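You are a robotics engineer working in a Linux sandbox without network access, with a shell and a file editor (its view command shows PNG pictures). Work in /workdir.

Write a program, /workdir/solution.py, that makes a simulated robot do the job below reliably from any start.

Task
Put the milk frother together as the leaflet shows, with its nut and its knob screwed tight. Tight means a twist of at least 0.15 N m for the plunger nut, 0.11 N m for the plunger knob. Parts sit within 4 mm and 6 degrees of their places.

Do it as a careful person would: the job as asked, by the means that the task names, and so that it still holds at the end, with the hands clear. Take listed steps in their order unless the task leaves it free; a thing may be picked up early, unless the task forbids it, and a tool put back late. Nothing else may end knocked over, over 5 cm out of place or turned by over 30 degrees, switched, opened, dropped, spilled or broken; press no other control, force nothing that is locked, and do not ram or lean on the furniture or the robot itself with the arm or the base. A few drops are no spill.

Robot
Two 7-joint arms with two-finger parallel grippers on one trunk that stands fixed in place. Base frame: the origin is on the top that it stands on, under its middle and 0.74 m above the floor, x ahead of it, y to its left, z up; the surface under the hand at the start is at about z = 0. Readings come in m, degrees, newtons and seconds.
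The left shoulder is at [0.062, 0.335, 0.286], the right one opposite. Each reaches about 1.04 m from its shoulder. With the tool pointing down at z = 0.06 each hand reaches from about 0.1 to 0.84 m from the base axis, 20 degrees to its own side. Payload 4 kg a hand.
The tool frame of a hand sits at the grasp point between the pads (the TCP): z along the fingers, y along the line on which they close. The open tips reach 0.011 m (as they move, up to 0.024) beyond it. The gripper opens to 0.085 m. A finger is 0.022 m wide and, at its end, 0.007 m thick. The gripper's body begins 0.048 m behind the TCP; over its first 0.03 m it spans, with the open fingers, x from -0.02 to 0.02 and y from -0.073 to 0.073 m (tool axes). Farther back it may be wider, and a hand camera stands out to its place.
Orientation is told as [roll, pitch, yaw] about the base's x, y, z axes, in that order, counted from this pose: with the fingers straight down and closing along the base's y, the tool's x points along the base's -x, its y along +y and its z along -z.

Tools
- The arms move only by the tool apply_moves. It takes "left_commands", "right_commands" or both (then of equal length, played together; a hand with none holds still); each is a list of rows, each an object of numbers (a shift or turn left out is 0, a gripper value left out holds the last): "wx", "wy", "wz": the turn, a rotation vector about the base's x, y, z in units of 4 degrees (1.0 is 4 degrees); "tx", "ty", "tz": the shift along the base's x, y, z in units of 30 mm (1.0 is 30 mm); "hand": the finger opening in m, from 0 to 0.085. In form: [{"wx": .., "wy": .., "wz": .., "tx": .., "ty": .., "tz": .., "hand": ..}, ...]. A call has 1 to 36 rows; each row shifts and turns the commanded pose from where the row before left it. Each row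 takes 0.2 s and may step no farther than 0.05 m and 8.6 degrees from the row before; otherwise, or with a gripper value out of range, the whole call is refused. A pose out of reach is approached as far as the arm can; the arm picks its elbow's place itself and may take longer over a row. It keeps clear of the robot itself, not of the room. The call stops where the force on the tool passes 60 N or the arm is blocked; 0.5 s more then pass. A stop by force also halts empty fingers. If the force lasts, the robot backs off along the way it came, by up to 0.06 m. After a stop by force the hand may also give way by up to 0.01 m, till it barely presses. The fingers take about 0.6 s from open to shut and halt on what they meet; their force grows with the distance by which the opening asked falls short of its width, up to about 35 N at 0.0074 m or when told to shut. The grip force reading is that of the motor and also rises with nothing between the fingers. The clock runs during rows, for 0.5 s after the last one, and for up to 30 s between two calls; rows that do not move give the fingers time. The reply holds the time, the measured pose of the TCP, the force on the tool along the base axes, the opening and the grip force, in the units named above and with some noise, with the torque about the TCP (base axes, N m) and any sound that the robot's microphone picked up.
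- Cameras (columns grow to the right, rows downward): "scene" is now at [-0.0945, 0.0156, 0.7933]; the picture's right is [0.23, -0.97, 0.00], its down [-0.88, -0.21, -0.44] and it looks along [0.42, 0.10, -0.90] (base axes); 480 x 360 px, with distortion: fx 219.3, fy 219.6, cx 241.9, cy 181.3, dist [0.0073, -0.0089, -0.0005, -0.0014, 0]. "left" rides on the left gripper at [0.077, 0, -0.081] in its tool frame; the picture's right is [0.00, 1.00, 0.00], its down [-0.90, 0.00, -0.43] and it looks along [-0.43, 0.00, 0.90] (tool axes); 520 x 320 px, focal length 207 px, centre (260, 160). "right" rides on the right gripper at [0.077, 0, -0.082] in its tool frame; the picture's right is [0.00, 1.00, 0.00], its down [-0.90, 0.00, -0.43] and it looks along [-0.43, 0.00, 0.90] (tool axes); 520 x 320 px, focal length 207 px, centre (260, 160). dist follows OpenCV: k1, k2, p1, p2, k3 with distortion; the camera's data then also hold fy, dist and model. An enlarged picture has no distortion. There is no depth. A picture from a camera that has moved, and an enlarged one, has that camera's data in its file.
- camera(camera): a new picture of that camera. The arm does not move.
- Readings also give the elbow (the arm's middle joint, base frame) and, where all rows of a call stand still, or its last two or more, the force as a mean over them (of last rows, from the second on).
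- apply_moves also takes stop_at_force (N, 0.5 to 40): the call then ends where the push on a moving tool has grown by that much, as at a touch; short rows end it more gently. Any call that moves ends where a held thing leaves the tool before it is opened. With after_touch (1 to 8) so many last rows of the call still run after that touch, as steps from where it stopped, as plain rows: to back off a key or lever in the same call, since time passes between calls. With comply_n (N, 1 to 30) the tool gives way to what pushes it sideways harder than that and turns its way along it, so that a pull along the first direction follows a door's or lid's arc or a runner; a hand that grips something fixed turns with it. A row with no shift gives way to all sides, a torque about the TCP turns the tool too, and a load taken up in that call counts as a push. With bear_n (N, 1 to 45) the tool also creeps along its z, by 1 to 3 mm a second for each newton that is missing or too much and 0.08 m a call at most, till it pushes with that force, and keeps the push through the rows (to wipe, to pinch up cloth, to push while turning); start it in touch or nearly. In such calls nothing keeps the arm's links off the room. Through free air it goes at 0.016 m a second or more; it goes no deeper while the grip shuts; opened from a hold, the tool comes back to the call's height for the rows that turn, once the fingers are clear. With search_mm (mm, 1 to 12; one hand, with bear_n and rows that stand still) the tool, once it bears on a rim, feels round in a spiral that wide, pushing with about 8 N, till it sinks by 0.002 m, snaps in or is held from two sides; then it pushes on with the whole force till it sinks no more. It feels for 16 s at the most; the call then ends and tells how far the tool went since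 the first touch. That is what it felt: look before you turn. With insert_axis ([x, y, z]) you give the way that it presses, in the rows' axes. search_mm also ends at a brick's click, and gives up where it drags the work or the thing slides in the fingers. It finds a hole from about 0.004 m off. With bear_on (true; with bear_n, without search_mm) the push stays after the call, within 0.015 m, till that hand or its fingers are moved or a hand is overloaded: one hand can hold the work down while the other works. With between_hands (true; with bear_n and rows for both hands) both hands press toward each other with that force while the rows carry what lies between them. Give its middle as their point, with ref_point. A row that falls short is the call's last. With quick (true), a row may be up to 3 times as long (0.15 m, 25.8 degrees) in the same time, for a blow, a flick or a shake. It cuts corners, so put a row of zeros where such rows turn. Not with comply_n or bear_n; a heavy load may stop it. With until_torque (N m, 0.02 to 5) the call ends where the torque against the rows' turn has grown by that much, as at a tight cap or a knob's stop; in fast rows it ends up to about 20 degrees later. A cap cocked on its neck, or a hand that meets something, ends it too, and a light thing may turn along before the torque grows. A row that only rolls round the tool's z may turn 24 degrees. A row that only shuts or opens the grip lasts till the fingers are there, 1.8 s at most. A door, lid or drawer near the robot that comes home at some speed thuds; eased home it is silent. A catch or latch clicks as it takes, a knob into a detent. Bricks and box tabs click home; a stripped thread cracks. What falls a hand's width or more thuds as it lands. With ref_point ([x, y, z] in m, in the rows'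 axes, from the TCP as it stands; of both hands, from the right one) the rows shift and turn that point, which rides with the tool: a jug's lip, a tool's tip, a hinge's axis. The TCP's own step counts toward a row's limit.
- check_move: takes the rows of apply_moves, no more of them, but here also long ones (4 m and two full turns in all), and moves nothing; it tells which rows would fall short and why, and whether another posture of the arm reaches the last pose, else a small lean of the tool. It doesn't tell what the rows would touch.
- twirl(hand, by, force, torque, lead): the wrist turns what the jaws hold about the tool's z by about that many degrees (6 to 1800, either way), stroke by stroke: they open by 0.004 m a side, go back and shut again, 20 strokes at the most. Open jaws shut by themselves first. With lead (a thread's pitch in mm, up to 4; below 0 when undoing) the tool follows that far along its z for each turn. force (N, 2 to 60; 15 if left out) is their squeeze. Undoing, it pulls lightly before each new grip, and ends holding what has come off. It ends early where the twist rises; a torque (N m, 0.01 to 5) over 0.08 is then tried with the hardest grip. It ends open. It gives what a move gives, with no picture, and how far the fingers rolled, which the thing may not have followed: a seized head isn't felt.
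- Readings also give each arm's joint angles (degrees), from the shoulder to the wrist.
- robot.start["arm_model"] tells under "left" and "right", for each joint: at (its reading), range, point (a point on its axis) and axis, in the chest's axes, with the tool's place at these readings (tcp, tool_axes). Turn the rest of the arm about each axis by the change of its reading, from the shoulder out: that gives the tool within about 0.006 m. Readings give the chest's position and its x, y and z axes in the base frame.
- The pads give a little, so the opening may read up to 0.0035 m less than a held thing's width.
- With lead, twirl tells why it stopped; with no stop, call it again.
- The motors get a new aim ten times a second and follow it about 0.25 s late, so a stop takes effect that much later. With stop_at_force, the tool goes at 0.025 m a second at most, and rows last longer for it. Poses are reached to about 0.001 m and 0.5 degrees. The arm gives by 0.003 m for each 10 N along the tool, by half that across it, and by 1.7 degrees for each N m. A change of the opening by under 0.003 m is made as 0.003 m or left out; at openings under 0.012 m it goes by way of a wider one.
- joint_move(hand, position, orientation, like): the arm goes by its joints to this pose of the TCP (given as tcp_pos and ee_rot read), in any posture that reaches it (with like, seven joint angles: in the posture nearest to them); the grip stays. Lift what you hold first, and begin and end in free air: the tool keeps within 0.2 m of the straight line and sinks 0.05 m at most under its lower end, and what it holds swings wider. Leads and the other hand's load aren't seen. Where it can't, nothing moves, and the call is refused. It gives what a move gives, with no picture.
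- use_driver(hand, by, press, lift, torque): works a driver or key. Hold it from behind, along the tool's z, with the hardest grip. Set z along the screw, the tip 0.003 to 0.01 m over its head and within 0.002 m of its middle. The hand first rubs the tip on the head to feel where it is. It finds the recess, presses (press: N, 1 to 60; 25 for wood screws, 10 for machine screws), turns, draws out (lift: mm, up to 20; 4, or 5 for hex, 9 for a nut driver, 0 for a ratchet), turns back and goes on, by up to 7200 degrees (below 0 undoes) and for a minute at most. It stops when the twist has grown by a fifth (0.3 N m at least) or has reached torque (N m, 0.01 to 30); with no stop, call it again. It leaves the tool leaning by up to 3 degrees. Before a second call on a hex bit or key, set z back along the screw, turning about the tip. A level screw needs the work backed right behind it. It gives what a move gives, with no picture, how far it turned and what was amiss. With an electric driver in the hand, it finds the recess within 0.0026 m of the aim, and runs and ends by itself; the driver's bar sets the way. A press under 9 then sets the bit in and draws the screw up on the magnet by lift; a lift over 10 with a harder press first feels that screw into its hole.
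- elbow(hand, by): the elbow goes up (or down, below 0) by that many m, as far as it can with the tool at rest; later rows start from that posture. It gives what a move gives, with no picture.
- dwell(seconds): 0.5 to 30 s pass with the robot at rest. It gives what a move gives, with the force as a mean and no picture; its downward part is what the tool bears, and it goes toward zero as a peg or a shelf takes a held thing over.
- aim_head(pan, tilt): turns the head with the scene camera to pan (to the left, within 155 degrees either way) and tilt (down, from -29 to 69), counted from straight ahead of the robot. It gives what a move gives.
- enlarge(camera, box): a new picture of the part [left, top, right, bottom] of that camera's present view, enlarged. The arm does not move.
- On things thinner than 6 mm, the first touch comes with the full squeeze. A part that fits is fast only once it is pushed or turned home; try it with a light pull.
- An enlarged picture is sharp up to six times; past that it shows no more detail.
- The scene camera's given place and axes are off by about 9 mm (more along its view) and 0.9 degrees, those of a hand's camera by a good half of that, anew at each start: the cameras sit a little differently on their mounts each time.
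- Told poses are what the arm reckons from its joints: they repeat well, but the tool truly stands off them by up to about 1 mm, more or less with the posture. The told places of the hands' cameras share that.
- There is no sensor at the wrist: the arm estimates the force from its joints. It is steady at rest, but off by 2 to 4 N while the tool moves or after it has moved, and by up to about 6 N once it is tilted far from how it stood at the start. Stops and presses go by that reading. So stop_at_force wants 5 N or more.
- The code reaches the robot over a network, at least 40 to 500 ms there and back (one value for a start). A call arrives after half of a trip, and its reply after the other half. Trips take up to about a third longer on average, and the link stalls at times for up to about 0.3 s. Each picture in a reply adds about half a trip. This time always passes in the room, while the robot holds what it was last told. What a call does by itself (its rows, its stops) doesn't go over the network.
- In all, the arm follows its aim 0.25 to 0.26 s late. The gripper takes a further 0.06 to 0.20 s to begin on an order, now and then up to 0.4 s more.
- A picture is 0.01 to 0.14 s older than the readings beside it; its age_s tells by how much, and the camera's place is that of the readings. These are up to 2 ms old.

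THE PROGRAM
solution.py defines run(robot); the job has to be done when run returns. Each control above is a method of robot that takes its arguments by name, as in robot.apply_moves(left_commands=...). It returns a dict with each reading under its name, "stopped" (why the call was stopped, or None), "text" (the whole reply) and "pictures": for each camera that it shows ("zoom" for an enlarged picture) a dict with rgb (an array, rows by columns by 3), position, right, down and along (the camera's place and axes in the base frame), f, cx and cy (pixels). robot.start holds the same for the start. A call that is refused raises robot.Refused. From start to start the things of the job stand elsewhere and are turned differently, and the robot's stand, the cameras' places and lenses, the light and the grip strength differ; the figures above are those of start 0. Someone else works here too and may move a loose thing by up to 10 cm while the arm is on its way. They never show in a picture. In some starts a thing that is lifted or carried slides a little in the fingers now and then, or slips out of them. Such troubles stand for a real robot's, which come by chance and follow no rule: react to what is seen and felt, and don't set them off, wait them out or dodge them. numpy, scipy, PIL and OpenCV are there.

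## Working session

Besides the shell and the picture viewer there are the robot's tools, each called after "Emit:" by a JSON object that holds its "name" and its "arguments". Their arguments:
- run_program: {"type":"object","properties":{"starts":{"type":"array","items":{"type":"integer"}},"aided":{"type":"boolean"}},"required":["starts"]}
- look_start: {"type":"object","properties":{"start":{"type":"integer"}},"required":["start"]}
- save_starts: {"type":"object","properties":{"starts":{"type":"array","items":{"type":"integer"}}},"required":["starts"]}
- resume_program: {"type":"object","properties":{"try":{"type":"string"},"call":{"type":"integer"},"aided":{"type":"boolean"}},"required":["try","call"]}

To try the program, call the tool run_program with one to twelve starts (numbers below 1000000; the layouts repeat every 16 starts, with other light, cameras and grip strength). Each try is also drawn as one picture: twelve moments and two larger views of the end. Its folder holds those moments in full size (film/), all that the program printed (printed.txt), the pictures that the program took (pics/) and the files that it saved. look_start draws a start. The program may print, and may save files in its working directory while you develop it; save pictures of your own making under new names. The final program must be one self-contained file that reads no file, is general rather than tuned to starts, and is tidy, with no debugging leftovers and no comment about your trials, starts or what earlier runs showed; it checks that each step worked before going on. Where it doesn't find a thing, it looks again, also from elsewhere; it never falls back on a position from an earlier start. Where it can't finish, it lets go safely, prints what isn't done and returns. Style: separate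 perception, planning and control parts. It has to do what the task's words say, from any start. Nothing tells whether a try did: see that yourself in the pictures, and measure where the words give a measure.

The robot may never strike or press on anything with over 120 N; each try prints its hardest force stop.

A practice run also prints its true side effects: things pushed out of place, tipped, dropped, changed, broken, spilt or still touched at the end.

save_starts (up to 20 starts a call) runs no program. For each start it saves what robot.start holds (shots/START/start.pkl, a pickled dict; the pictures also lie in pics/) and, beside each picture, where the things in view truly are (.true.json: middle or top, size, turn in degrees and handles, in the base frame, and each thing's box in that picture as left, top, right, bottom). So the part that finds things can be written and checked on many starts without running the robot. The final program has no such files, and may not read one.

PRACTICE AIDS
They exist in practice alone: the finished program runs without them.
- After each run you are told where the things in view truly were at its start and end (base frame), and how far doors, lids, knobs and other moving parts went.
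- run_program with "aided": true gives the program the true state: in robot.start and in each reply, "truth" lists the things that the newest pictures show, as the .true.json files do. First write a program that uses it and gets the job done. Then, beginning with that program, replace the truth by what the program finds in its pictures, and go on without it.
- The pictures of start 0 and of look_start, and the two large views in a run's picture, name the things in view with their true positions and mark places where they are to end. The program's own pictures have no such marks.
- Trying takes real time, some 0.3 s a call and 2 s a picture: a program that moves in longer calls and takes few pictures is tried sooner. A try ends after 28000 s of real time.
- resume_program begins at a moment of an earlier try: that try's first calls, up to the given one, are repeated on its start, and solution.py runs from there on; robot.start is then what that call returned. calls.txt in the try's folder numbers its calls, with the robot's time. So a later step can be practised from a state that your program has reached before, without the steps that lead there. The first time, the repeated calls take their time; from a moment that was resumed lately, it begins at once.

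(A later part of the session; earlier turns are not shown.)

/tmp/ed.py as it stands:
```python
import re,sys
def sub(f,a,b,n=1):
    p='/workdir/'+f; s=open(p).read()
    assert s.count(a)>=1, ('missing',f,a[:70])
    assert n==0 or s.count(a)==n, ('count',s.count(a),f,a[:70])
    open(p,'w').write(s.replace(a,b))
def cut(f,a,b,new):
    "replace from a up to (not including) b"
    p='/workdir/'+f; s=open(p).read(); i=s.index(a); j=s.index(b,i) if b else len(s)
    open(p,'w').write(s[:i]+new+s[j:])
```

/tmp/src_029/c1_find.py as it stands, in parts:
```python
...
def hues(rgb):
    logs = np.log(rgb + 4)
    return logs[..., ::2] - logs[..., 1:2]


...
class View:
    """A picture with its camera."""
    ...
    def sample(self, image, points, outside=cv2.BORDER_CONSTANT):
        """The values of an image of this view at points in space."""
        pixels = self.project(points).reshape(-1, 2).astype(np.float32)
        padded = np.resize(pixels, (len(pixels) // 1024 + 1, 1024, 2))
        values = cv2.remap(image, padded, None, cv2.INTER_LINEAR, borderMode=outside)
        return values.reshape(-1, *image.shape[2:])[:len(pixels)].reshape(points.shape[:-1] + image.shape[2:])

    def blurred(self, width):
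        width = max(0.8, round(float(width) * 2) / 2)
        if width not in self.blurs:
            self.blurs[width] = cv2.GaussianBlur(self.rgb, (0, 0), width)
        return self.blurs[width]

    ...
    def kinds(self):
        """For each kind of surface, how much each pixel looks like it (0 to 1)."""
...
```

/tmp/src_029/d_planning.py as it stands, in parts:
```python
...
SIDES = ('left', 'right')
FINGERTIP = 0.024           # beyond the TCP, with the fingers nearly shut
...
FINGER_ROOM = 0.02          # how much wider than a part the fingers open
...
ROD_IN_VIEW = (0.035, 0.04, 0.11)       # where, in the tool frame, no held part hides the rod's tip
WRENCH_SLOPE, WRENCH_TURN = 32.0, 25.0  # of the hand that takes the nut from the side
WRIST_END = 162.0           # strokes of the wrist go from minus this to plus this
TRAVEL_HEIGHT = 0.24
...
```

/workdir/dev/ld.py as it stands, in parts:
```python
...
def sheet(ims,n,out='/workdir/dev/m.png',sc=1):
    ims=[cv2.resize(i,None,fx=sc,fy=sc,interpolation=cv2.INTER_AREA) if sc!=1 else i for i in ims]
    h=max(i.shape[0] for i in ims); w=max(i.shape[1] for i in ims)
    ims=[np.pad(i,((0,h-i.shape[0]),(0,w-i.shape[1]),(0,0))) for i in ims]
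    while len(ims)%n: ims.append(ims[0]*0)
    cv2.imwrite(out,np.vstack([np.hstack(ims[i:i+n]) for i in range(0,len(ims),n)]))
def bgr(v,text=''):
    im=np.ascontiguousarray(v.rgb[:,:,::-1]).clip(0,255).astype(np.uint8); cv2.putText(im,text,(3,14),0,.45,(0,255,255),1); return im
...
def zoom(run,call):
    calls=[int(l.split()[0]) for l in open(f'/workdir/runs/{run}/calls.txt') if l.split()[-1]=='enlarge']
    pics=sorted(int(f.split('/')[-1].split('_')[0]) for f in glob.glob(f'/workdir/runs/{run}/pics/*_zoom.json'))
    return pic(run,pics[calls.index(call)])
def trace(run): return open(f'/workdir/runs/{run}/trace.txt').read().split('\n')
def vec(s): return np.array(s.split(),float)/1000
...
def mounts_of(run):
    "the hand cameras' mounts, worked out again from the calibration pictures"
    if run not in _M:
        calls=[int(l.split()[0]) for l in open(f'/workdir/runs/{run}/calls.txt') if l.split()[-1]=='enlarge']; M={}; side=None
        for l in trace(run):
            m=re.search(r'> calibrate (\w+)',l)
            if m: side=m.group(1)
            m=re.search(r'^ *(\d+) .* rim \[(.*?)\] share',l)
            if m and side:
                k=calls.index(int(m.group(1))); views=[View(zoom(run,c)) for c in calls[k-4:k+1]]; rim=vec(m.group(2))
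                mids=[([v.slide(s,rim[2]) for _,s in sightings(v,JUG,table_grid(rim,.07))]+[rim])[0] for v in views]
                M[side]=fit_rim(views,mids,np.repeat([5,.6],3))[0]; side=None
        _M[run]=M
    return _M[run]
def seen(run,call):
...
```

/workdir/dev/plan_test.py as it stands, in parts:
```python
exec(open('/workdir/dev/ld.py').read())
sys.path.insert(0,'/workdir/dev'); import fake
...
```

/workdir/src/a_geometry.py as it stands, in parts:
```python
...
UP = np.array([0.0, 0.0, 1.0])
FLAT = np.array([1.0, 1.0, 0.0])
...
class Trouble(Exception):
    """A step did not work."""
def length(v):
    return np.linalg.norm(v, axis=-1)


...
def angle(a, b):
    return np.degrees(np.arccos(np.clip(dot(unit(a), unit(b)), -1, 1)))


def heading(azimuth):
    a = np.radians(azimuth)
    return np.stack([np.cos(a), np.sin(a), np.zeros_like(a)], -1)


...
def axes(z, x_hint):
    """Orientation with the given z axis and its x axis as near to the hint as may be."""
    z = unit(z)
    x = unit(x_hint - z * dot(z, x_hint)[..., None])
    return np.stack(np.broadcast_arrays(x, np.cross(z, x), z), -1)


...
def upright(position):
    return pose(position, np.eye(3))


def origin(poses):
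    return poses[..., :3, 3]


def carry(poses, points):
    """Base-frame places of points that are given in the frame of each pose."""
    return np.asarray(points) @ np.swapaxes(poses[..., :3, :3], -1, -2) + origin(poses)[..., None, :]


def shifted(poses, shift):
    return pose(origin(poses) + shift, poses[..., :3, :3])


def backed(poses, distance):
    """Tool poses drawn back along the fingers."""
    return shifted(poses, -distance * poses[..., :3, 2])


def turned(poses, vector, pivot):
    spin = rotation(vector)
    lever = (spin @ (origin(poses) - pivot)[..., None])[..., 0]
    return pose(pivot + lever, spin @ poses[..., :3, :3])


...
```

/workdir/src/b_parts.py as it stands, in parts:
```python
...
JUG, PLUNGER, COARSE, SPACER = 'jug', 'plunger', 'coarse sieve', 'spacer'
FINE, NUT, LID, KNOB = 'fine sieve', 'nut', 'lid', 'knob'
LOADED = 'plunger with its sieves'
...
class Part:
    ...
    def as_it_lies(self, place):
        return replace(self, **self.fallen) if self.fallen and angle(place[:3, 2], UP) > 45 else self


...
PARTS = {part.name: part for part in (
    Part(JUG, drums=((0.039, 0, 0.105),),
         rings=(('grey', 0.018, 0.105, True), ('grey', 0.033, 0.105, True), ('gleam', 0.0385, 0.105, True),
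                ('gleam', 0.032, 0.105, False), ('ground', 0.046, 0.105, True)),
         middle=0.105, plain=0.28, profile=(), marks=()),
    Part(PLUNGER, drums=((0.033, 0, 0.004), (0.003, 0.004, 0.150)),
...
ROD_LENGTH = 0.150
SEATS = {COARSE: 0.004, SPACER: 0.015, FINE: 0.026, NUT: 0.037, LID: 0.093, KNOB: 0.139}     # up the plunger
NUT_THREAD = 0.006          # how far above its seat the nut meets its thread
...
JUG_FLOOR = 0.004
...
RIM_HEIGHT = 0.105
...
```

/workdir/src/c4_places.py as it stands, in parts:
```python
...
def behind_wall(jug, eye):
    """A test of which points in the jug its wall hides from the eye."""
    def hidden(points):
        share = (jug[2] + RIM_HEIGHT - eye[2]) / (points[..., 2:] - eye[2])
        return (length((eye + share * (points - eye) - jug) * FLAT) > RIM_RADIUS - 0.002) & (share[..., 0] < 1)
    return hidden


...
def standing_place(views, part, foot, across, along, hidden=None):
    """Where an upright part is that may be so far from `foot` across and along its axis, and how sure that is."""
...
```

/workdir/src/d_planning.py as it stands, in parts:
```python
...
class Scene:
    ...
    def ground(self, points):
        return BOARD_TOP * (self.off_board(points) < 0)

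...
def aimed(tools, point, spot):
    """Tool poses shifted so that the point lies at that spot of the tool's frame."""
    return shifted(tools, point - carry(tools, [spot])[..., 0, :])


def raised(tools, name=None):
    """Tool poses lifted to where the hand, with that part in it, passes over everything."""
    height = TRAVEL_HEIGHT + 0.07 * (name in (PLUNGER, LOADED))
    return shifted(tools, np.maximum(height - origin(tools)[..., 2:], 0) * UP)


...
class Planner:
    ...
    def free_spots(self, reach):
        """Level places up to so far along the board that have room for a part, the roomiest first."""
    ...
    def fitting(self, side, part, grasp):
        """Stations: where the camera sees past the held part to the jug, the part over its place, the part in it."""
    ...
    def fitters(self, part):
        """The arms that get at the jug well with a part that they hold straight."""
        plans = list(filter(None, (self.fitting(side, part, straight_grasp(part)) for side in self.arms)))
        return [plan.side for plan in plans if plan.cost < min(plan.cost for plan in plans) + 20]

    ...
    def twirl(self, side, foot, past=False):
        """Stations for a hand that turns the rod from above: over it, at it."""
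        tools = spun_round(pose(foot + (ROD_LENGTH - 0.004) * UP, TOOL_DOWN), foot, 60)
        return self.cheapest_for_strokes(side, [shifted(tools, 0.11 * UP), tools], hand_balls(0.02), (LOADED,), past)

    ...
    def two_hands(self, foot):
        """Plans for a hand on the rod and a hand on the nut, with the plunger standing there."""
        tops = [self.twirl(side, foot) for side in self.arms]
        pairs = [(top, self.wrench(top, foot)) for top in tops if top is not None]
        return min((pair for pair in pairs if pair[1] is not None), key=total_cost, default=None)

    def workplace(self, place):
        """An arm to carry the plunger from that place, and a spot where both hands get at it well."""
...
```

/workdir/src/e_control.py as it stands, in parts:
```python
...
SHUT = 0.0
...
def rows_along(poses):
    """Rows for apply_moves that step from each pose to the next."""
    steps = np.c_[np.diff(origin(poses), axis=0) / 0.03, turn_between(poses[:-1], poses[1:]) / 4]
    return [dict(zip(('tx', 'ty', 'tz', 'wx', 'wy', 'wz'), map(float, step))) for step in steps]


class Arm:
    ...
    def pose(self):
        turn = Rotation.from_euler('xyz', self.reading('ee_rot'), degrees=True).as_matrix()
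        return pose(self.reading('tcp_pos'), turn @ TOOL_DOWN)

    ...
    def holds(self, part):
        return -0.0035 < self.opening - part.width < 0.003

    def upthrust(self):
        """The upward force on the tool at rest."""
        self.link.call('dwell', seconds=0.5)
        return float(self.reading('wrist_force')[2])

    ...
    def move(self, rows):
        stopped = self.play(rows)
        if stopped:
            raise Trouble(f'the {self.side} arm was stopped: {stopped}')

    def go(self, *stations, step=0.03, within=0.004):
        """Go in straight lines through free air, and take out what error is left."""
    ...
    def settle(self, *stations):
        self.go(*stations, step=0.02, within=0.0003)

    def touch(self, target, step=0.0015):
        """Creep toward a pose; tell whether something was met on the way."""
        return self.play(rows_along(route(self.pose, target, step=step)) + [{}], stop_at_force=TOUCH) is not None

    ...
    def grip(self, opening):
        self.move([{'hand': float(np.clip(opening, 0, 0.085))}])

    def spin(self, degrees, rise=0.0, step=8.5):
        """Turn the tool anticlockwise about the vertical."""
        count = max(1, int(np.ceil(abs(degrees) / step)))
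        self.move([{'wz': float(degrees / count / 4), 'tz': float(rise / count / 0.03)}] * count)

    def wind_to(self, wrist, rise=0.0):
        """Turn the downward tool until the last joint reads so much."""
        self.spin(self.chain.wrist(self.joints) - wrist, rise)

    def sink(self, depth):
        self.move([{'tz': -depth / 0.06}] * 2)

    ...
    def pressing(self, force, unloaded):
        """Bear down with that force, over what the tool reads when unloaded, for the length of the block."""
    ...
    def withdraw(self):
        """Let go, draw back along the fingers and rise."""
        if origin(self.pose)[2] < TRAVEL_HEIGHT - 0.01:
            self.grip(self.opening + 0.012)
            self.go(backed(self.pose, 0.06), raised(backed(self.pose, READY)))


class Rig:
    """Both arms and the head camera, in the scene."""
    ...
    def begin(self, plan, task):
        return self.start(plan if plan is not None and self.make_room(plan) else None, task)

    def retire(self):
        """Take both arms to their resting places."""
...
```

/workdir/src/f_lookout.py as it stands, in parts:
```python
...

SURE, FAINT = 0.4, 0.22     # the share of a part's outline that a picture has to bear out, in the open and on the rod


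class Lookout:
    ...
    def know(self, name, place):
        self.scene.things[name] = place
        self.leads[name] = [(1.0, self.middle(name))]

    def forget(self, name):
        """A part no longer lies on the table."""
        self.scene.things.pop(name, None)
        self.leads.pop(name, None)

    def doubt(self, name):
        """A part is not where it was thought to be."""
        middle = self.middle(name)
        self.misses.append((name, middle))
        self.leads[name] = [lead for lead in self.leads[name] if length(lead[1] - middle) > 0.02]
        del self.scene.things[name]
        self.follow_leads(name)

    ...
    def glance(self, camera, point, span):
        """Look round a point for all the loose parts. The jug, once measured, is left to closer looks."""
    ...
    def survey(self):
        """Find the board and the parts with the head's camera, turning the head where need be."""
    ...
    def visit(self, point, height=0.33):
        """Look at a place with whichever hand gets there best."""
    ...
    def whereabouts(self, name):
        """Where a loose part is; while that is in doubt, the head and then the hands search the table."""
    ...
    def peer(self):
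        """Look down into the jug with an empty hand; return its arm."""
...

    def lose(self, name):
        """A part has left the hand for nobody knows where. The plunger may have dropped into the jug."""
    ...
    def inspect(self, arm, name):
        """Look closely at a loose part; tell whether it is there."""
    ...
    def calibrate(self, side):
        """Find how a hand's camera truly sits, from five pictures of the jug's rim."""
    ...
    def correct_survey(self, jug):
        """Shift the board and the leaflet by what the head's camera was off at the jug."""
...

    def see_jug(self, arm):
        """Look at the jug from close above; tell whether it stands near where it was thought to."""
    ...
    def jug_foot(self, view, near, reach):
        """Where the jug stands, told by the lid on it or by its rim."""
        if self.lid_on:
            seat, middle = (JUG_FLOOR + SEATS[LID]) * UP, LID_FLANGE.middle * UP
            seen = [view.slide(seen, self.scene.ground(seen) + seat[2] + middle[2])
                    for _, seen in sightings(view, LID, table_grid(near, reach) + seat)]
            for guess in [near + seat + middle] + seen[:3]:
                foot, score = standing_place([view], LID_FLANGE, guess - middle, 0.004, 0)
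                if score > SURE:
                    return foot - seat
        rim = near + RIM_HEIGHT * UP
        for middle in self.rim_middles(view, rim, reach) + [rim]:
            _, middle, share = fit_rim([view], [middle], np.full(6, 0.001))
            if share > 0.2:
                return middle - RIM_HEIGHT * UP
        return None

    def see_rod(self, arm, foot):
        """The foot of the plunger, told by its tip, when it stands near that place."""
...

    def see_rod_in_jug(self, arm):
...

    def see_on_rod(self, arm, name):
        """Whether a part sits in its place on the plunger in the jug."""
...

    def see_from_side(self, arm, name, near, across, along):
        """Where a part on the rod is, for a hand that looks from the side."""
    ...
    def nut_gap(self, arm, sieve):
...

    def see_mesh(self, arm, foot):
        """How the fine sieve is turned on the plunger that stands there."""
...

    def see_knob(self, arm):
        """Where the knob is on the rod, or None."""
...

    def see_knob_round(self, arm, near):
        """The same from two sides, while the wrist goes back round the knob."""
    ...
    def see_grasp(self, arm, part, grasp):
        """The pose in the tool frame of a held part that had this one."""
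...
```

```bash
cd /workdir; cat > /tmp/e4.py <<'EOF'
exec(open('/tmp/ed.py').read())
L='src/f_lookout.py'
sub(L,"SURE, FAINT = 0.4, 0.22     # the share of a part's outline that a picture has to bear out, in the open and on the rod\n",
"""# The share of an outline that a picture has to bear out: of a bare circle, a part in the open, a part on the rod.
CLEAR, SURE, FAINT = 0.5, 0.4, 0.22
""")
sub(L,'''0.004, 0)
                if score > SURE:
                    return foot - seat''','''0.004, 0)
                if score > CLEAR:
                    return foot - seat''')
EOF
python /tmp/e4.py
cat > src/g_job.py <<'EOF'
# ======================================================================================
# The job
# ======================================================================================

PITCH = 0.001               # of both threads
PRESS = 23.0                # on the wheel, so that it holds about 0.2 N m before it slips round
WEDGE_HEIGHT = 0.0375       # of the TCP over the knob's underside, with the fingertips on its shoulder
KNOB_TWIST = 0.1            # the least that the wrist reads of the twist of a tight knob at rest (N m)


class Job:
    def __init__(self, robot):
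        self.rig = Rig(robot)
        self.scene, self.planner, self.lookout = self.rig.scene, self.rig.planner, Lookout(self.rig)
        self.arm = self.held = self.grasp = None       # the arm, the part free in its hand, its pose there

    def steps(self):
        """What is to be done, in the leaflet's order."""
        yield 'find the parts', self.find_parts
        yield 'put the plunger into the jug', lambda: self.into_jug(PLUNGER)
        for name in (COARSE, SPACER, FINE, NUT):
            yield f'put the {name} on the rod', lambda name=name: self.onto_rod(name)
        yield 'screw the nut tight', self.screw_nut
        yield 'put the plunger back into the jug', lambda: self.into_jug(LOADED)
        yield 'put the lid on', lambda: self.onto_rod(LID)
        yield 'put the knob on the rod', self.start_knob
        yield 'screw the knob tight', self.screw_knob

    def find_parts(self):
        for arm in self.rig.arms.values():
            arm.go(shifted(arm.pose, (0.36 - origin(arm.pose)[2]) * UP))
        self.lookout.survey()
        jug = origin(self.lookout.whereabouts(JUG))
        for side in SIDES:
            if side not in self.lookout.sides:
                self.lookout.calibrate(side)
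        self.lookout.correct_survey(jug)

    # ---------------------------------------------------------------- Taking and putting down

    def best_pick(self, name, sides):
        place = self.scene.things[name]
        return self.planner.pick(sides, name, place) or self.planner.pick(SIDES, name, place)

    def approach(self, name, sides):
        """Bring a hand to where it is ready to take a loose part; return it with its plan."""
        for detours in range(8):
            place = self.lookout.whereabouts(name)
            plan = self.best_pick(name, sides)
            if plan is None:
                arm = self.lookout.visit(origin(place), TRAVEL_HEIGHT)
                if arm is None:
                    self.lookout.doubt(name)
                elif name in self.scene.things:
                    self.lookout.inspect(arm, name)
                continue
            arm = self.rig.begin(plan, f'reach the {name}')
            arm.grip(PARTS[name].as_it_lies(place).width + FINGER_ROOM)
            self.lookout.glance(arm.camera, origin(place), 0.3)
            if name not in self.scene.things or length(origin(self.scene.things[name]) - origin(place)) > 0.025:
                continue
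            arm.go(plan.stations[1])
            if self.lookout.inspect(arm, name):
                plan = self.planner.pick([arm.side], name, self.scene.things[name], near=arm.pose)
                if (plan is not None and np.abs(plan.joints - arm.joints)[[2, 4, 6]].max() < 45
                        and plan.cost < (self.best_pick(name, sides) or plan).cost + 3 + 6 * detours):
                    return arm, plan
            arm.go(raised(arm.pose))
        raise Trouble(f'no way was found to take the {name}')

    def take(self, arm, name, place, stations):
        """Shut the hand on a part and lift it."""
        part = PARTS[name].as_it_lies(place)
        above, ready, tool = stations
        if abs(arm.opening - part.width - FINGER_ROOM) > 0.005:
            arm.grip(part.width + FINGER_ROOM)
        arm.settle(ready, backed(tool, 0.015))
        if arm.touch(tool, 0.003):
            if length(origin(arm.pose) - origin(tool)) > 0.003:
                raise Trouble(f'the hand met something on its way to the {name}')
            arm.go(backed(arm.pose, 0.001))
        arm.grip(SHUT)
        if not arm.holds(part):
            raise Trouble(f'the hand missed the {name}')
        self.arm, self.held, self.grasp = arm, part, np.linalg.inv(arm.pose) @ place
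        self.lookout.forget(name)
        arm.go(ready, above, step=0.015)
        self.check_grasp()

    def check_grasp(self):
        self.grasp = self.lookout.see_grasp(self.arm, self.held, self.grasp)
        if self.held.reversible and self.grasp[2, 2] > 0:
            self.grasp = turned(self.grasp, 180 * self.grasp[:3, 0], carry(self.grasp, [self.held.middle * UP])[0])

    def well_held(self):
        return self.held is PARTS[self.held.name] and angle(self.grasp[:3, 2], -UP) <= self.held.lean

    def pick(self, name, sides):
        """Take a loose part in one of these hands. If it lies badly for that, it is first stood on the board."""
        for _ in range(6):
            if self.held is None:
                arm, plan = self.approach(name, sides)
                self.take(arm, name, self.scene.things[name], plan.stations)
            if self.well_held() and self.arm.side in sides:
                return self.arm
            self.set_down()
        raise Trouble(f'the {name} could not be taken straight')

    def fetch(self, name):
        return self.pick(name, self.planner.fitters(PARTS[name]) or SIDES)

    def set_down(self, *wished):
        """Stand the held part on the board, at the spot wished for if it can be."""
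        arm, part = self.arm, self.held
        choices = [spot[None] for spot in wished] + [self.planner.free_spots(0.18)[:12:2], self.planner.free_spots(0.3)]
        plans = (self.planner.set_down(arm.side, part, self.grasp, spots) for spots in choices)
        plan = next(filter(None, plans), None)
        self.rig.begin(plan, f'put the {part.name} down')
        tool = plan.stations[1]
        arm.go(shifted(tool, 0.012 * UP), step=0.015)
        arm.touch(shifted(tool, -0.004 * UP))
        spot = origin(tool @ self.grasp) * FLAT
        self.lookout.know(part.name, upright(spot + self.scene.ground(spot) * UP))
        self.held = None
        arm.withdraw()

    def release(self):
        self.held = None
        self.arm.grip(self.arm.opening + 0.012)

    # ---------------------------------------------------------------- Fitting

    def go_to_jug(self, part):
        """Go to where the camera sees past a held part to the jug; return that pose."""
        for _ in range(4):
            self.rig.begin(self.planner.fitting(self.arm.side, part, self.grasp), f'fit the {part.name}')
            if part.name == KNOB:
                tip = origin(self.scene.things[PLUNGER]) + ROD_LENGTH * UP
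                self.arm.wind_to(-WRIST_END)
                self.arm.go(aimed(self.arm.pose, tip, ROD_IN_VIEW))
            if self.lookout.see_jug(self.arm):
                return self.arm.pose
        raise Trouble('the jug does not stay in its place')

    def tool_for(self, foot):
        """The tool pose, turned as little as may be, that has the held part upright at that place."""
        self.check_grasp()
        if not self.well_held():
            raise Trouble(f'the {self.held.name} has swung in the fingers')
        return pose(foot, axes(UP, (self.arm.pose @ self.grasp)[:3, 0])) @ np.linalg.inv(self.grasp)

    def into_jug(self, name):
        if name not in self.lookout.leads and self.held is None:
            return
        arm = self.fetch(name)
        self.go_to_jug(self.held)
        floor = origin(self.scene.things[JUG]) + JUG_FLOOR * UP
        tool = self.tool_for(floor)
        arm.settle(shifted(tool, (RIM_HEIGHT + 0.03) * UP), shifted(tool, (RIM_HEIGHT + 0.012) * UP))
        if not arm.touch(shifted(tool, 0.008 * UP), 0.005):
            arm.touch(shifted(tool, -0.006 * UP))
        if origin(arm.pose)[2] > origin(tool)[2] + 0.015:
            arm.go(raised(arm.pose, name))
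            raise Trouble(f'the {name} did not go down into the jug')
        self.release()
        self.scene.things[PLUNGER] = upright(floor)
        arm.go(raised(arm.pose), aimed(tool, floor + ROD_LENGTH * UP, ROD_IN_VIEW))
        try:
            self.lookout.see_rod_in_jug(arm)
        except Trouble:
            self.lookout.lose(name)
            raise

    def start_on_rod(self):
        """Set the held part's bore over the rod's tip; return the pose from which the rod was seen."""
        arm = self.arm
        outlook = self.go_to_jug(self.held)
        for nudge in [0 * UP, 0 * UP] + [0.0012 * heading(bearing) for bearing in (0, 180, 90, 270)]:
            tip = self.lookout.see_rod_in_jug(arm) + ROD_LENGTH * UP
            tool = self.tool_for(tip + nudge)
            arm.settle(shifted(tool, 0.02 * UP), shifted(tool, 0.003 * UP))
            arm.touch(shifted(tool, -0.009 * UP))
            if origin(arm.pose)[2] < origin(tool)[2] - 0.003:
                return outlook
            arm.go(shifted(tool, 0.02 * UP), outlook)
        raise Trouble(f'the {self.held.name} does not go onto the rod')

    def onto_rod(self, name):
        """Take a part down the rod as far as the hand can go, and let it slide to its seat."""
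        arm = self.fetch(name)
        outlook = self.start_on_rod()
        start, jug = arm.pose, origin(self.scene.things[JUG])
        if name == LID:
            tool = shifted(start, jug + (JUG_FLOOR + SEATS[LID]) * UP - origin(start @ self.grasp))
            if not arm.touch(shifted(tool, 0.012 * UP), 0.005):
                arm.touch(shifted(tool, -0.003 * UP))
            self.lookout.lid_on = True
        else:
            height = carry(start, [FINGERTIP * UP])[0, 2] - jug[2]
            arm.touch(shifted(start, (RIM_HEIGHT - 0.012 - height) * UP), 0.005)
        self.release()
        arm.go(shifted(start, 0.03 * UP), outlook)
        if not self.lookout.see_on_rod(arm, name):
            self.lookout.lose(name)
            raise Trouble(f'the {name} is not in its place on the rod')

    # ---------------------------------------------------------------- The nut

    def out_of_jug(self, side):
        for _ in range(4):
            plan = self.planner.pick([side], LOADED, self.scene.things[PLUNGER])
            arm = self.rig.begin(plan, 'reach the rod')
            arm.grip(PARTS[LOADED].width + FINGER_ROOM)
            if self.lookout.see_jug(arm):
                before = origin(self.scene.things[PLUNGER])
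                foot = self.lookout.see_rod_in_jug(arm)
                self.take(arm, LOADED, upright(foot), shifted(plan.stations, foot - before))
                return
        raise Trouble('the jug does not stay in its place')

    def hands_to_plunger(self):
        """Stand the plunger where both hands get at it; return the hand above it and the other hand's plan."""
        for _ in range(4):
            if self.held is not None:
                self.set_down()
            out = LOADED in self.lookout.leads
            pair = self.planner.two_hands(origin(self.lookout.whereabouts(LOADED))) if out else None
            if pair is None:
                side, spot = self.planner.workplace(self.scene.things[LOADED if out else PLUNGER])
                if out:
                    self.pick(LOADED, [side])
                else:
                    self.out_of_jug(side)
                self.set_down(spot)
                continue
            before = origin(self.scene.things[LOADED])
            self.rig.begin(pair[1], 'reach the nut')
            top = self.rig.start(self.planner.twirl(pair[0].side, before, past=True), 'reach the rod')
            self.lookout.glance(top.camera, before, 0.3)
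            if LOADED in self.scene.things and self.lookout.inspect(top, LOADED):
                shift = origin(self.scene.things[LOADED]) - before
                if length(shift) < 0.008:
                    return top, replace(pair[1], stations=shifted(pair[1].stations, shift))
        raise Trouble('the plunger could not be stood where both hands get at it')

    def screw_nut(self):
        """One hand holds the nut while the other turns the rod up through it; then the nut is turned tight."""
        top, wrench = self.hands_to_plunger()
        side = self.rig.arms[wrench.side]
        _, ready, at_nut = wrench.stations[:3]
        foot = origin(self.scene.things[LOADED])
        side.grip(PARTS[NUT].width + FINGER_ROOM)
        side.go(ready)
        nut = self.lookout.see_from_side(side, NUT, foot + (SEATS[NUT] + NUT_THREAD / 2) * UP, 0.004, 0.004)
        side.settle(shifted(at_nut, nut - foot - (SEATS[NUT] + NUT_THREAD) * UP))
        self.grip_nut(side)
        self.run_nut_down(top, side, foot)
        self.turn_nut_tight(top, side, foot)
        top.withdraw()
        side.go(ready, wrench.stations[0])

    @staticmethod
    def grip_nut(arm):
        arm.grip(SHUT)
        if not arm.holds(PARTS[NUT]):
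            raise Trouble('the hand missed the nut')

    def run_nut_down(self, top, side, foot):
        """The sieves rise with each stroke until they meet the nut."""
        top.grip(0.016)
        top.wind_to(WRIST_END)
        foot = self.lookout.see_rod(top, foot)
        tool = pose(foot + (ROD_LENGTH - 0.004) * UP, axes(-UP, top.pose[:3, 0]))
        top.settle(backed(tool, 0.04), tool)
        fine, idle = foot + SEATS[FINE] * UP, 0
        for _ in range(14):
            top.grip(SHUT)
            top.spin(2 * WRIST_END, PITCH * 2 * WRIST_END / 360)
            top.grip(0.016)
            before, fine = fine, self.lookout.see_from_side(side, FINE, fine, 0.002, 0.002)
            idle = idle + 1 if fine[2] - before[2] < PITCH / 3 else 0
            if idle >= 2 and self.lookout.nut_gap(side, fine) < 0.0015:
                return
            top.wind_to(WRIST_END)
        raise Trouble('the nut does not run down its thread')

    def turn_nut_tight(self, top, side, foot):
        """The rod is pressed down so that the wheel holds on the board. The nut is tight when it turns that along."""
        top.go(backed(top.pose, 0.045))
        top.grip(SHUT)
        side.touch(shifted(side.pose, -(NUT_THREAD + 0.002) * UP), 0.001)
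        side.grip(PARTS[NUT].width + 0.01)
        foot = self.lookout.see_rod(top, foot)
        top.settle(shifted(pose(foot, top.pose[:3, :3]), (ROD_LENGTH + FINGERTIP + 0.002) * UP))
        start, slipped = side.pose, 0.0
        with top.pressing(PRESS, top.upthrust()):
            bearing = self.lookout.see_mesh(top, foot)
            for _ in range(8):
                self.grip_nut(side)
                arc = turned(side.pose, np.linspace(0, -WRENCH_TURN, 7)[:, None] * UP, foot)
                side.move(rows_along(arc))
                side.grip(PARTS[NUT].width + 0.01)
                side.settle(*arc[::-3], start)
                before, bearing = bearing, self.lookout.see_mesh(top, foot)
                slipped += (before - bearing + 45) % 90 - 45
                if slipped > 45:
                    return
        raise Trouble('the nut does not get tight')

    # ---------------------------------------------------------------- The knob

    def start_knob(self):
        arm = self.fetch(KNOB)
        outlook = self.start_on_rod()
        self.held = None
        self.turn_knob(arm)
        arm.go(raised(arm.pose), outlook)
        if self.lookout.see_knob(arm) is None and self.lookout.see_knob(self.lookout.peer()) is None:
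            self.lookout.lose(KNOB)
            raise Trouble('the knob is not on the rod')

    @staticmethod
    def turn_knob(arm):
        """One stroke. A light push keeps the plunger from turning along."""
        arm.grip(SHUT)
        arm.sink(0.002)
        arm.wind_to(WRIST_END, -PITCH * 2 * WRIST_END / 360)
        arm.grip(PARTS[KNOB].width + 0.012)

    @staticmethod
    def turn_knob_tight(arm, knob):
        """The fingertips press on the knob's shoulder, so that the wheel holds in the jug; tell whether it is tight."""
        arm.settle(pose(knob + WEDGE_HEIGHT * UP, axes(-UP, arm.pose[:3, 0])))
        unloaded = arm.upthrust()
        arm.grip(SHUT)
        with arm.pressing(PRESS, unloaded):
            arm.spin(-45, step=5)
            twist, gripped = arm.twist(), arm.holds(PARTS[KNOB])
            arm.grip(PARTS[KNOB].width + 0.012)
        return gripped and twist - arm.twist() > KNOB_TWIST

    def screw_knob(self):
        """The knob sinks with each stroke until it is on its seat."""
        arm, part = self.arm, PARTS[KNOB]
        self.go_to_jug(part)
        arm.grip(part.width + 0.012)
        knob, heights = self.lookout.see_knob(arm), []
        while knob is not None and len(heights) < 16:
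            heights.append(knob[2] - origin(self.scene.things[PLUNGER])[2] - SEATS[KNOB])
            if len(heights) < 4 or heights[-3] - heights[-1] > 0.7 * PITCH or heights[-1] > 0.002:
                tool = pose(knob + (part.grip - part.reach + FINGERTIP) * UP, axes(-UP, arm.pose[:3, 0]))
                arm.settle(backed(tool, 0.035 * (len(heights) == 1)), tool)
                self.turn_knob(arm)
            elif self.turn_knob_tight(arm, knob):
                arm.withdraw()
                return
            knob = self.lookout.see_knob_round(arm, knob)
        raise Trouble('the knob is not in view on the rod' if knob is None else 'the knob does not get tight')

    # ---------------------------------------------------------------- Trouble

    def let_go(self):
        """Put down what is held, take both hands out of the way and see where the jug stands."""
        if self.held is not None and self.arm.holds(self.held):
            with reported():
                self.arm.go(raised(self.arm.pose, self.held.name))
                self.set_down()
        for arm in sorted(self.rig.arms.values(), key=lambda arm: -origin(arm.pose)[2]):
            with reported():
                arm.withdraw()
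        if self.held is not None and not self.arm.holds(self.held):
            self.lookout.lose(self.held.name)
            self.held = None
        with reported():
            self.rig.retire()

    def attempt(self, task, step):
        for _ in range(6):
            with reported(f'Trying to {task}: '):
                step()
                return True
            self.let_go()
        return False


@contextmanager
def reported(preface=''):
    try:
        yield
    except Trouble as trouble:
        print(f'{preface}{trouble}')


def run(robot):
    job = Job(robot)
    steps = list(job.steps())
    while steps and job.attempt(*steps[0]):
        del steps[0]
    print('Not done: ' + '; '.join(task for task, _ in steps) if steps else 'The frother is put together.')
EOF
```

```text
(no output)
```

```bash
cd /workdir; cat > /tmp/t.py <<'EOF'
exec(open('/workdir/dev/ld.py').read())
order=[COARSE,SPACER,FINE,NUT,LID]; col={COARSE:'red',SPACER:'yellow',FINE:'blue',NUT:'grey',LID:'grey'}
ims=[]
for run in sorted(r.split('/')[-1] for r in glob.glob('/workdir/runs/029*')):
    L=trace(run); out=[]; jug=None
    for i,l in enumerate(L):
        m=re.search(r' rim \[(.*?)\]',l)
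        if m: jug=vec(m.group(1))-RIM_HEIGHT*UP
        m=re.search(r'> see_on_rod (\w+) (.*?) \[(.*?)\]',l)
        if not m: continue
        n=m.group(2); foot=vec(m.group(3)); call=int(l.split()[0])+1
        v=View(zoom(run,call),mounts_of(run)[m.group(1)]); hid=behind_wall(jug,v.eye); s=n[:4]
        for q in order[order.index(n):][:2]:
            part=PARTS[q]; seat=foot+(SEATS[q]+NUT_THREAD*(q==NUT))*UP
            ring=seat+part.drums[-1][2]*UP+.007*heading(np.arange(0,360,15))
            ok=~hid(ring)
            sh=v.sample(v.kinds[col[q]],ring)
            s+=' %.2f/%.2f'%(standing_place([v],part,seat,.002,0,hid)[1],sh[ok].mean() if ok.any() else -1)
        out.append(s)
        if run[-2:] in('35','45','44'): ims.append(bgr(v,n))
    print(run[-2:],' | '.join(out),flush=True)
sheet(ims,4,sc=.75)
EOF
python /tmp/t.py
```

```text
32 
35 coar 0.63/0.42 0.36/0.00 | spac 0.52/0.00 0.27/0.00 | fine 0.52/0.66 0.41/0.47 | nut 0.43/0.98 0.30/0.58 | lid 0.68/0.99
36 coar 0.55/0.77 0.33/0.00 | spac 0.50/0.00 0.28/0.00 | fine 0.50/0.23 0.46/0.81 | nut 0.39/0.98 0.30/0.92 | lid 0.59/0.99
37 coar 0.55/0.87 0.38/0.00 | spac 0.49/0.02 0.28/0.00 | fine 0.33/0.25 0.39/0.39 | nut 0.33/0.83 0.37/0.99 | lid 0.58/0.99
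40 coar 0.62/0.83 0.35/0.00 | spac 0.56/0.49 0.29/0.00 | fine 0.53/0.29 0.43/0.80 | nut 0.48/0.97 0.33/0.96
41 coar 0.60/0.57 0.38/0.00 | spac 0.58/0.05 0.31/0.00 | fine 0.53/0.92 0.43/0.42
42 coar 0.60/0.85 0.34/0.00 | spac 0.50/0.00 0.27/0.00 | fine 0.52/0.24 0.43/0.81 | nut 0.48/0.97 0.33/0.97
43 coar 0.60/0.54 0.37/0.00 | spac 0.58/0.00 0.28/0.00 | fine 0.50/0.69 0.36/0.77 | nut 0.41/0.97 0.27/0.74 | lid 0.57/0.99
44 coar 0.55/0.75 0.33/0.00 | spac 0.50/0.00 0.28/0.00 | fine 0.31/0.33 0.30/0.53 | nut 0.36/0.87 0.38/0.99 | lid 0.51/0.99
45 coar 0.60/0.86 0.36/0.00 | spac 0.00/-1.00 0.26/0.00
46 coar 0.58/0.73 0.38/0.00 | spac 0.52/0.00 0.28/0.00 | fine 0.57/0.20 0.51/0.87 | nut 0.43/0.98 0.32/0.82 | lid 0.62/0.99
47 coar 0.64/0.94 0.36/0.00 | spac 0.42/0.00 0.25/0.00 | fine 0.51/0.57 0.47/0.59 | nut 0.37/0.97 0.28/0.92 | lid 0.50/0.99
```

View /workdir/dev/m.png

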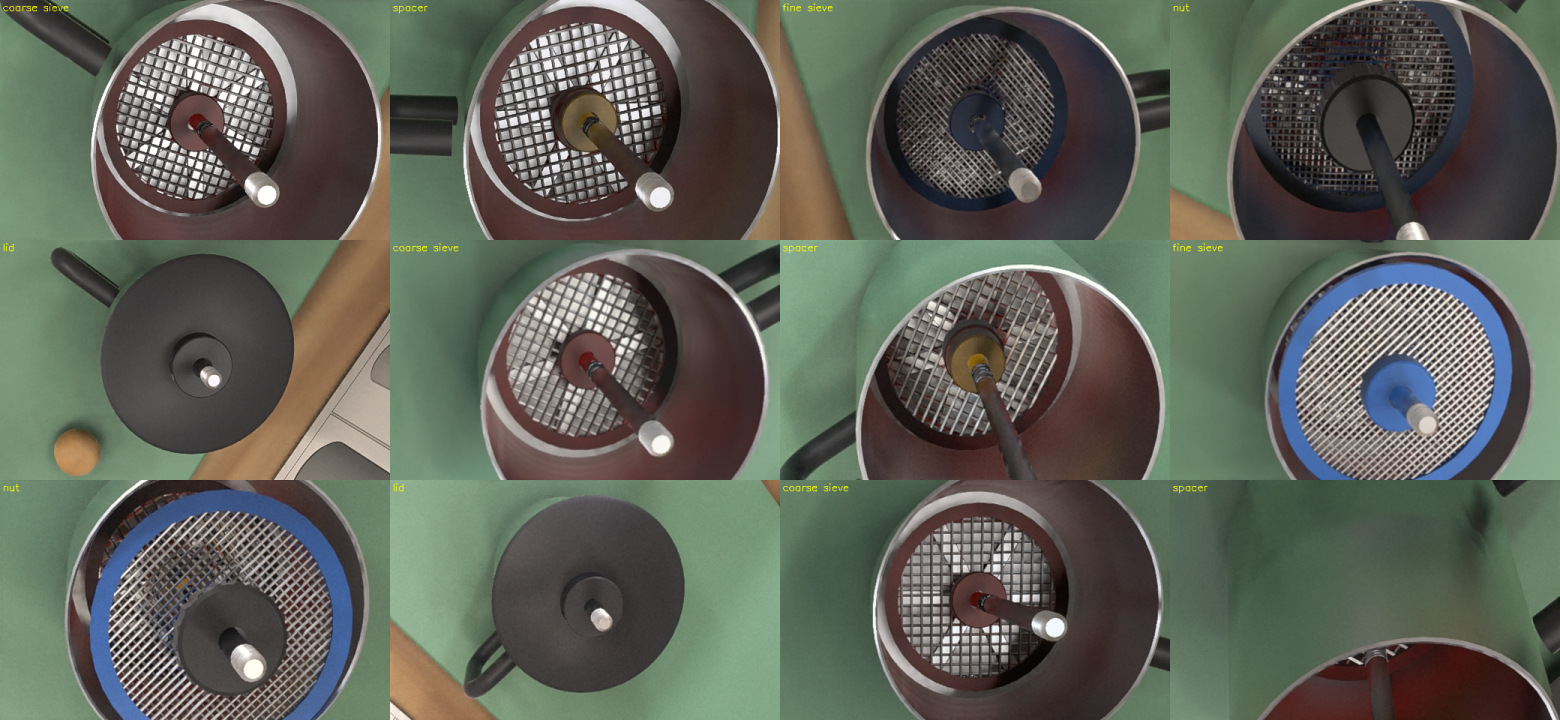

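```bash
cd /workdir; cat > /tmp/t.py <<'EOF'
exec(open('/workdir/dev/ld.py').read())
order=[COARSE,SPACER,FINE,NUT]
for run in sorted(r.split('/')[-1] for r in glob.glob('/workdir/runs/02[789]*')):
    L=trace(run); out=[]; jug=None
    for i,l in enumerate(L):
        m=re.search(r' rim \[(.*?)\]',l)
        if m: jug=vec(m.group(1))-RIM_HEIGHT*UP
        m=re.search(r'> see_on_rod (\w+) (.*?) \[(.*?)\]',l)
        if not m or m.group(2)==LID: continue
        n=m.group(2); foot=vec(m.group(3)); call=int(l.split()[0])+1
        try: v=View(zoom(run,call),mounts_of(run)[m.group(1)])
        except Exception as e: continue
        hid=behind_wall(jug,v.eye); s=n[:4]
        for q in order[order.index(n):][:2]:
            ring=foot+SEATS[q]*UP+.0065*heading(np.arange(0,360,15))
            h=np.median(hues(v.sample(v.blurred(.8),ring)),0)
            s+=' (%5.2f %5.2f)'%tuple(h)+('h' if hid(ring).any() else ' ')
        out.append(s)
    print(run[-2:],'|'.join(out),flush=True)
EOF
python /tmp/t.py
```

```text
t3 coar ( 0.31 -0.05)  ( 0.32 -0.05) |spac ( 0.17 -0.31)  ( 0.18 -0.32) |fine ( 0.00  0.14)  (-0.00  0.13) |nut ( 0.08 -0.07) 
t4 coar ( 0.28 -0.03)  ( 0.28 -0.04) |spac ( 0.13 -0.28)  ( 0.13 -0.29) |fine (-0.01  0.13)  (-0.01  0.13) 
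32 coar ( 0.30 -0.02)  ( 0.32 -0.01) |spac ( 0.16 -0.30)  ( 0.17 -0.30) |fine (-0.03  0.15)  (-0.02  0.15) |nut ( 0.07 -0.03) 
33 coar ( 0.06 -0.03)  ( 0.06 -0.03) |spac ( 0.21 -0.45)  ( 0.21 -0.46) |fine (-0.05 -0.22)h (-0.04  0.15)h|nut ( 0.04 -0.04) 
34 coar ( 0.33 -0.03)  ( 0.34 -0.03) |spac ( 0.18 -0.36)  ( 0.19 -0.37) |fine (-0.06  0.21)  (-0.05  0.21) |nut ( 0.05 -0.04) 
36 coar ( 0.37 -0.03)  ( 0.38 -0.03) |spac ( 0.18 -0.35)  ( 0.19 -0.36) |fine (-0.06  0.19)  (-0.06  0.18) |nut ( 0.05 -0.03) 
37 
38 coar ( 0.52 -0.04)  ( 0.53 -0.04) |spac ( 0.26 -0.51)  ( 0.27 -0.63) |fine (-0.14 -0.17)h (-0.13  0.29)h|nut ( 0.06 -0.05) 
39 coar ( 0.32 -0.04)  ( 0.33 -0.05) |spac ( 0.17 -0.29)  ( 0.19 -0.31) |fine (-0.13 -0.22)h (-0.10 -0.03)h|nut ( 0.03 -0.06) 
41 
32 
35 coar ( 0.31 -0.02)  ( 0.32 -0.02) |spac ( 0.16 -0.31)  ( 0.16 -0.30) |fine (-0.09  0.22)  (-0.09  0.21) |nut ( 0.04 -0.04) 
36 coar ( 0.37 -0.03)  ( 0.38 -0.03) |spac ( 0.19 -0.36)  ( 0.19 -0.37) |fine (-0.05  0.19)  (-0.05  0.18) |nut ( 0.06 -0.05) 
37 coar ( 0.55 -0.06)  ( 0.55 -0.06) |spac ( 0.21 -0.50)  ( 0.21 -0.50) |fine ( 0.08 -0.08)  ( 0.07 -0.03) |nut ( 0.07 -0.04) 
40 coar ( 0.39 -0.05)  ( 0.40 -0.05) |spac ( 0.26 -0.59)  ( 0.25 -0.59) |fine (-0.06  0.17)  (-0.07  0.18) |nut ( 0.06 -0.07) 
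41 coar ( 0.34 -0.03)  ( 0.35 -0.03) |spac ( 0.18 -0.32)  ( 0.18 -0.33) |fine (-0.11  0.24)  (-0.11  0.25) 
42 coar ( 0.37 -0.03)  ( 0.38 -0.03) |spac ( 0.19 -0.39)  ( 0.19 -0.38) |fine (-0.05  0.18)  (-0.05  0.18) |nut ( 0.06 -0.05) 
43 coar ( 0.35 -0.03)  ( 0.34 -0.02) |spac ( 0.17 -0.30)  ( 0.18 -0.31) |fine (-0.07  0.22)  (-0.07  0.22) |nut ( 0.05 -0.04) 
44 coar ( 0.36 -0.03)  ( 0.36 -0.03) |spac ( 0.21 -0.40)  ( 0.22 -0.43) |fine ( 0.04 -0.04)  ( 0.04 -0.02) |nut ( 0.05 -0.01) 
45 coar ( 0.38 -0.03)  ( 0.38 -0.03) |spac (-0.17 -0.17)h (-0.14 -0.16)h
46 coar ( 0.36 -0.02)  ( 0.37 -0.02) |spac ( 0.20 -0.32)  ( 0.19 -0.33) |fine (-0.04  0.18)  (-0.04  0.18) |nut ( 0.05 -0.03) 
47 coar ( 0.40 -0.04)  ( 0.42 -0.04) |spac ( 0.18 -0.27)  ( 0.19 -0.33) |fine (-0.07  0.21)  (-0.07  0.21) |nut ( 0.06 -0.03) 
```

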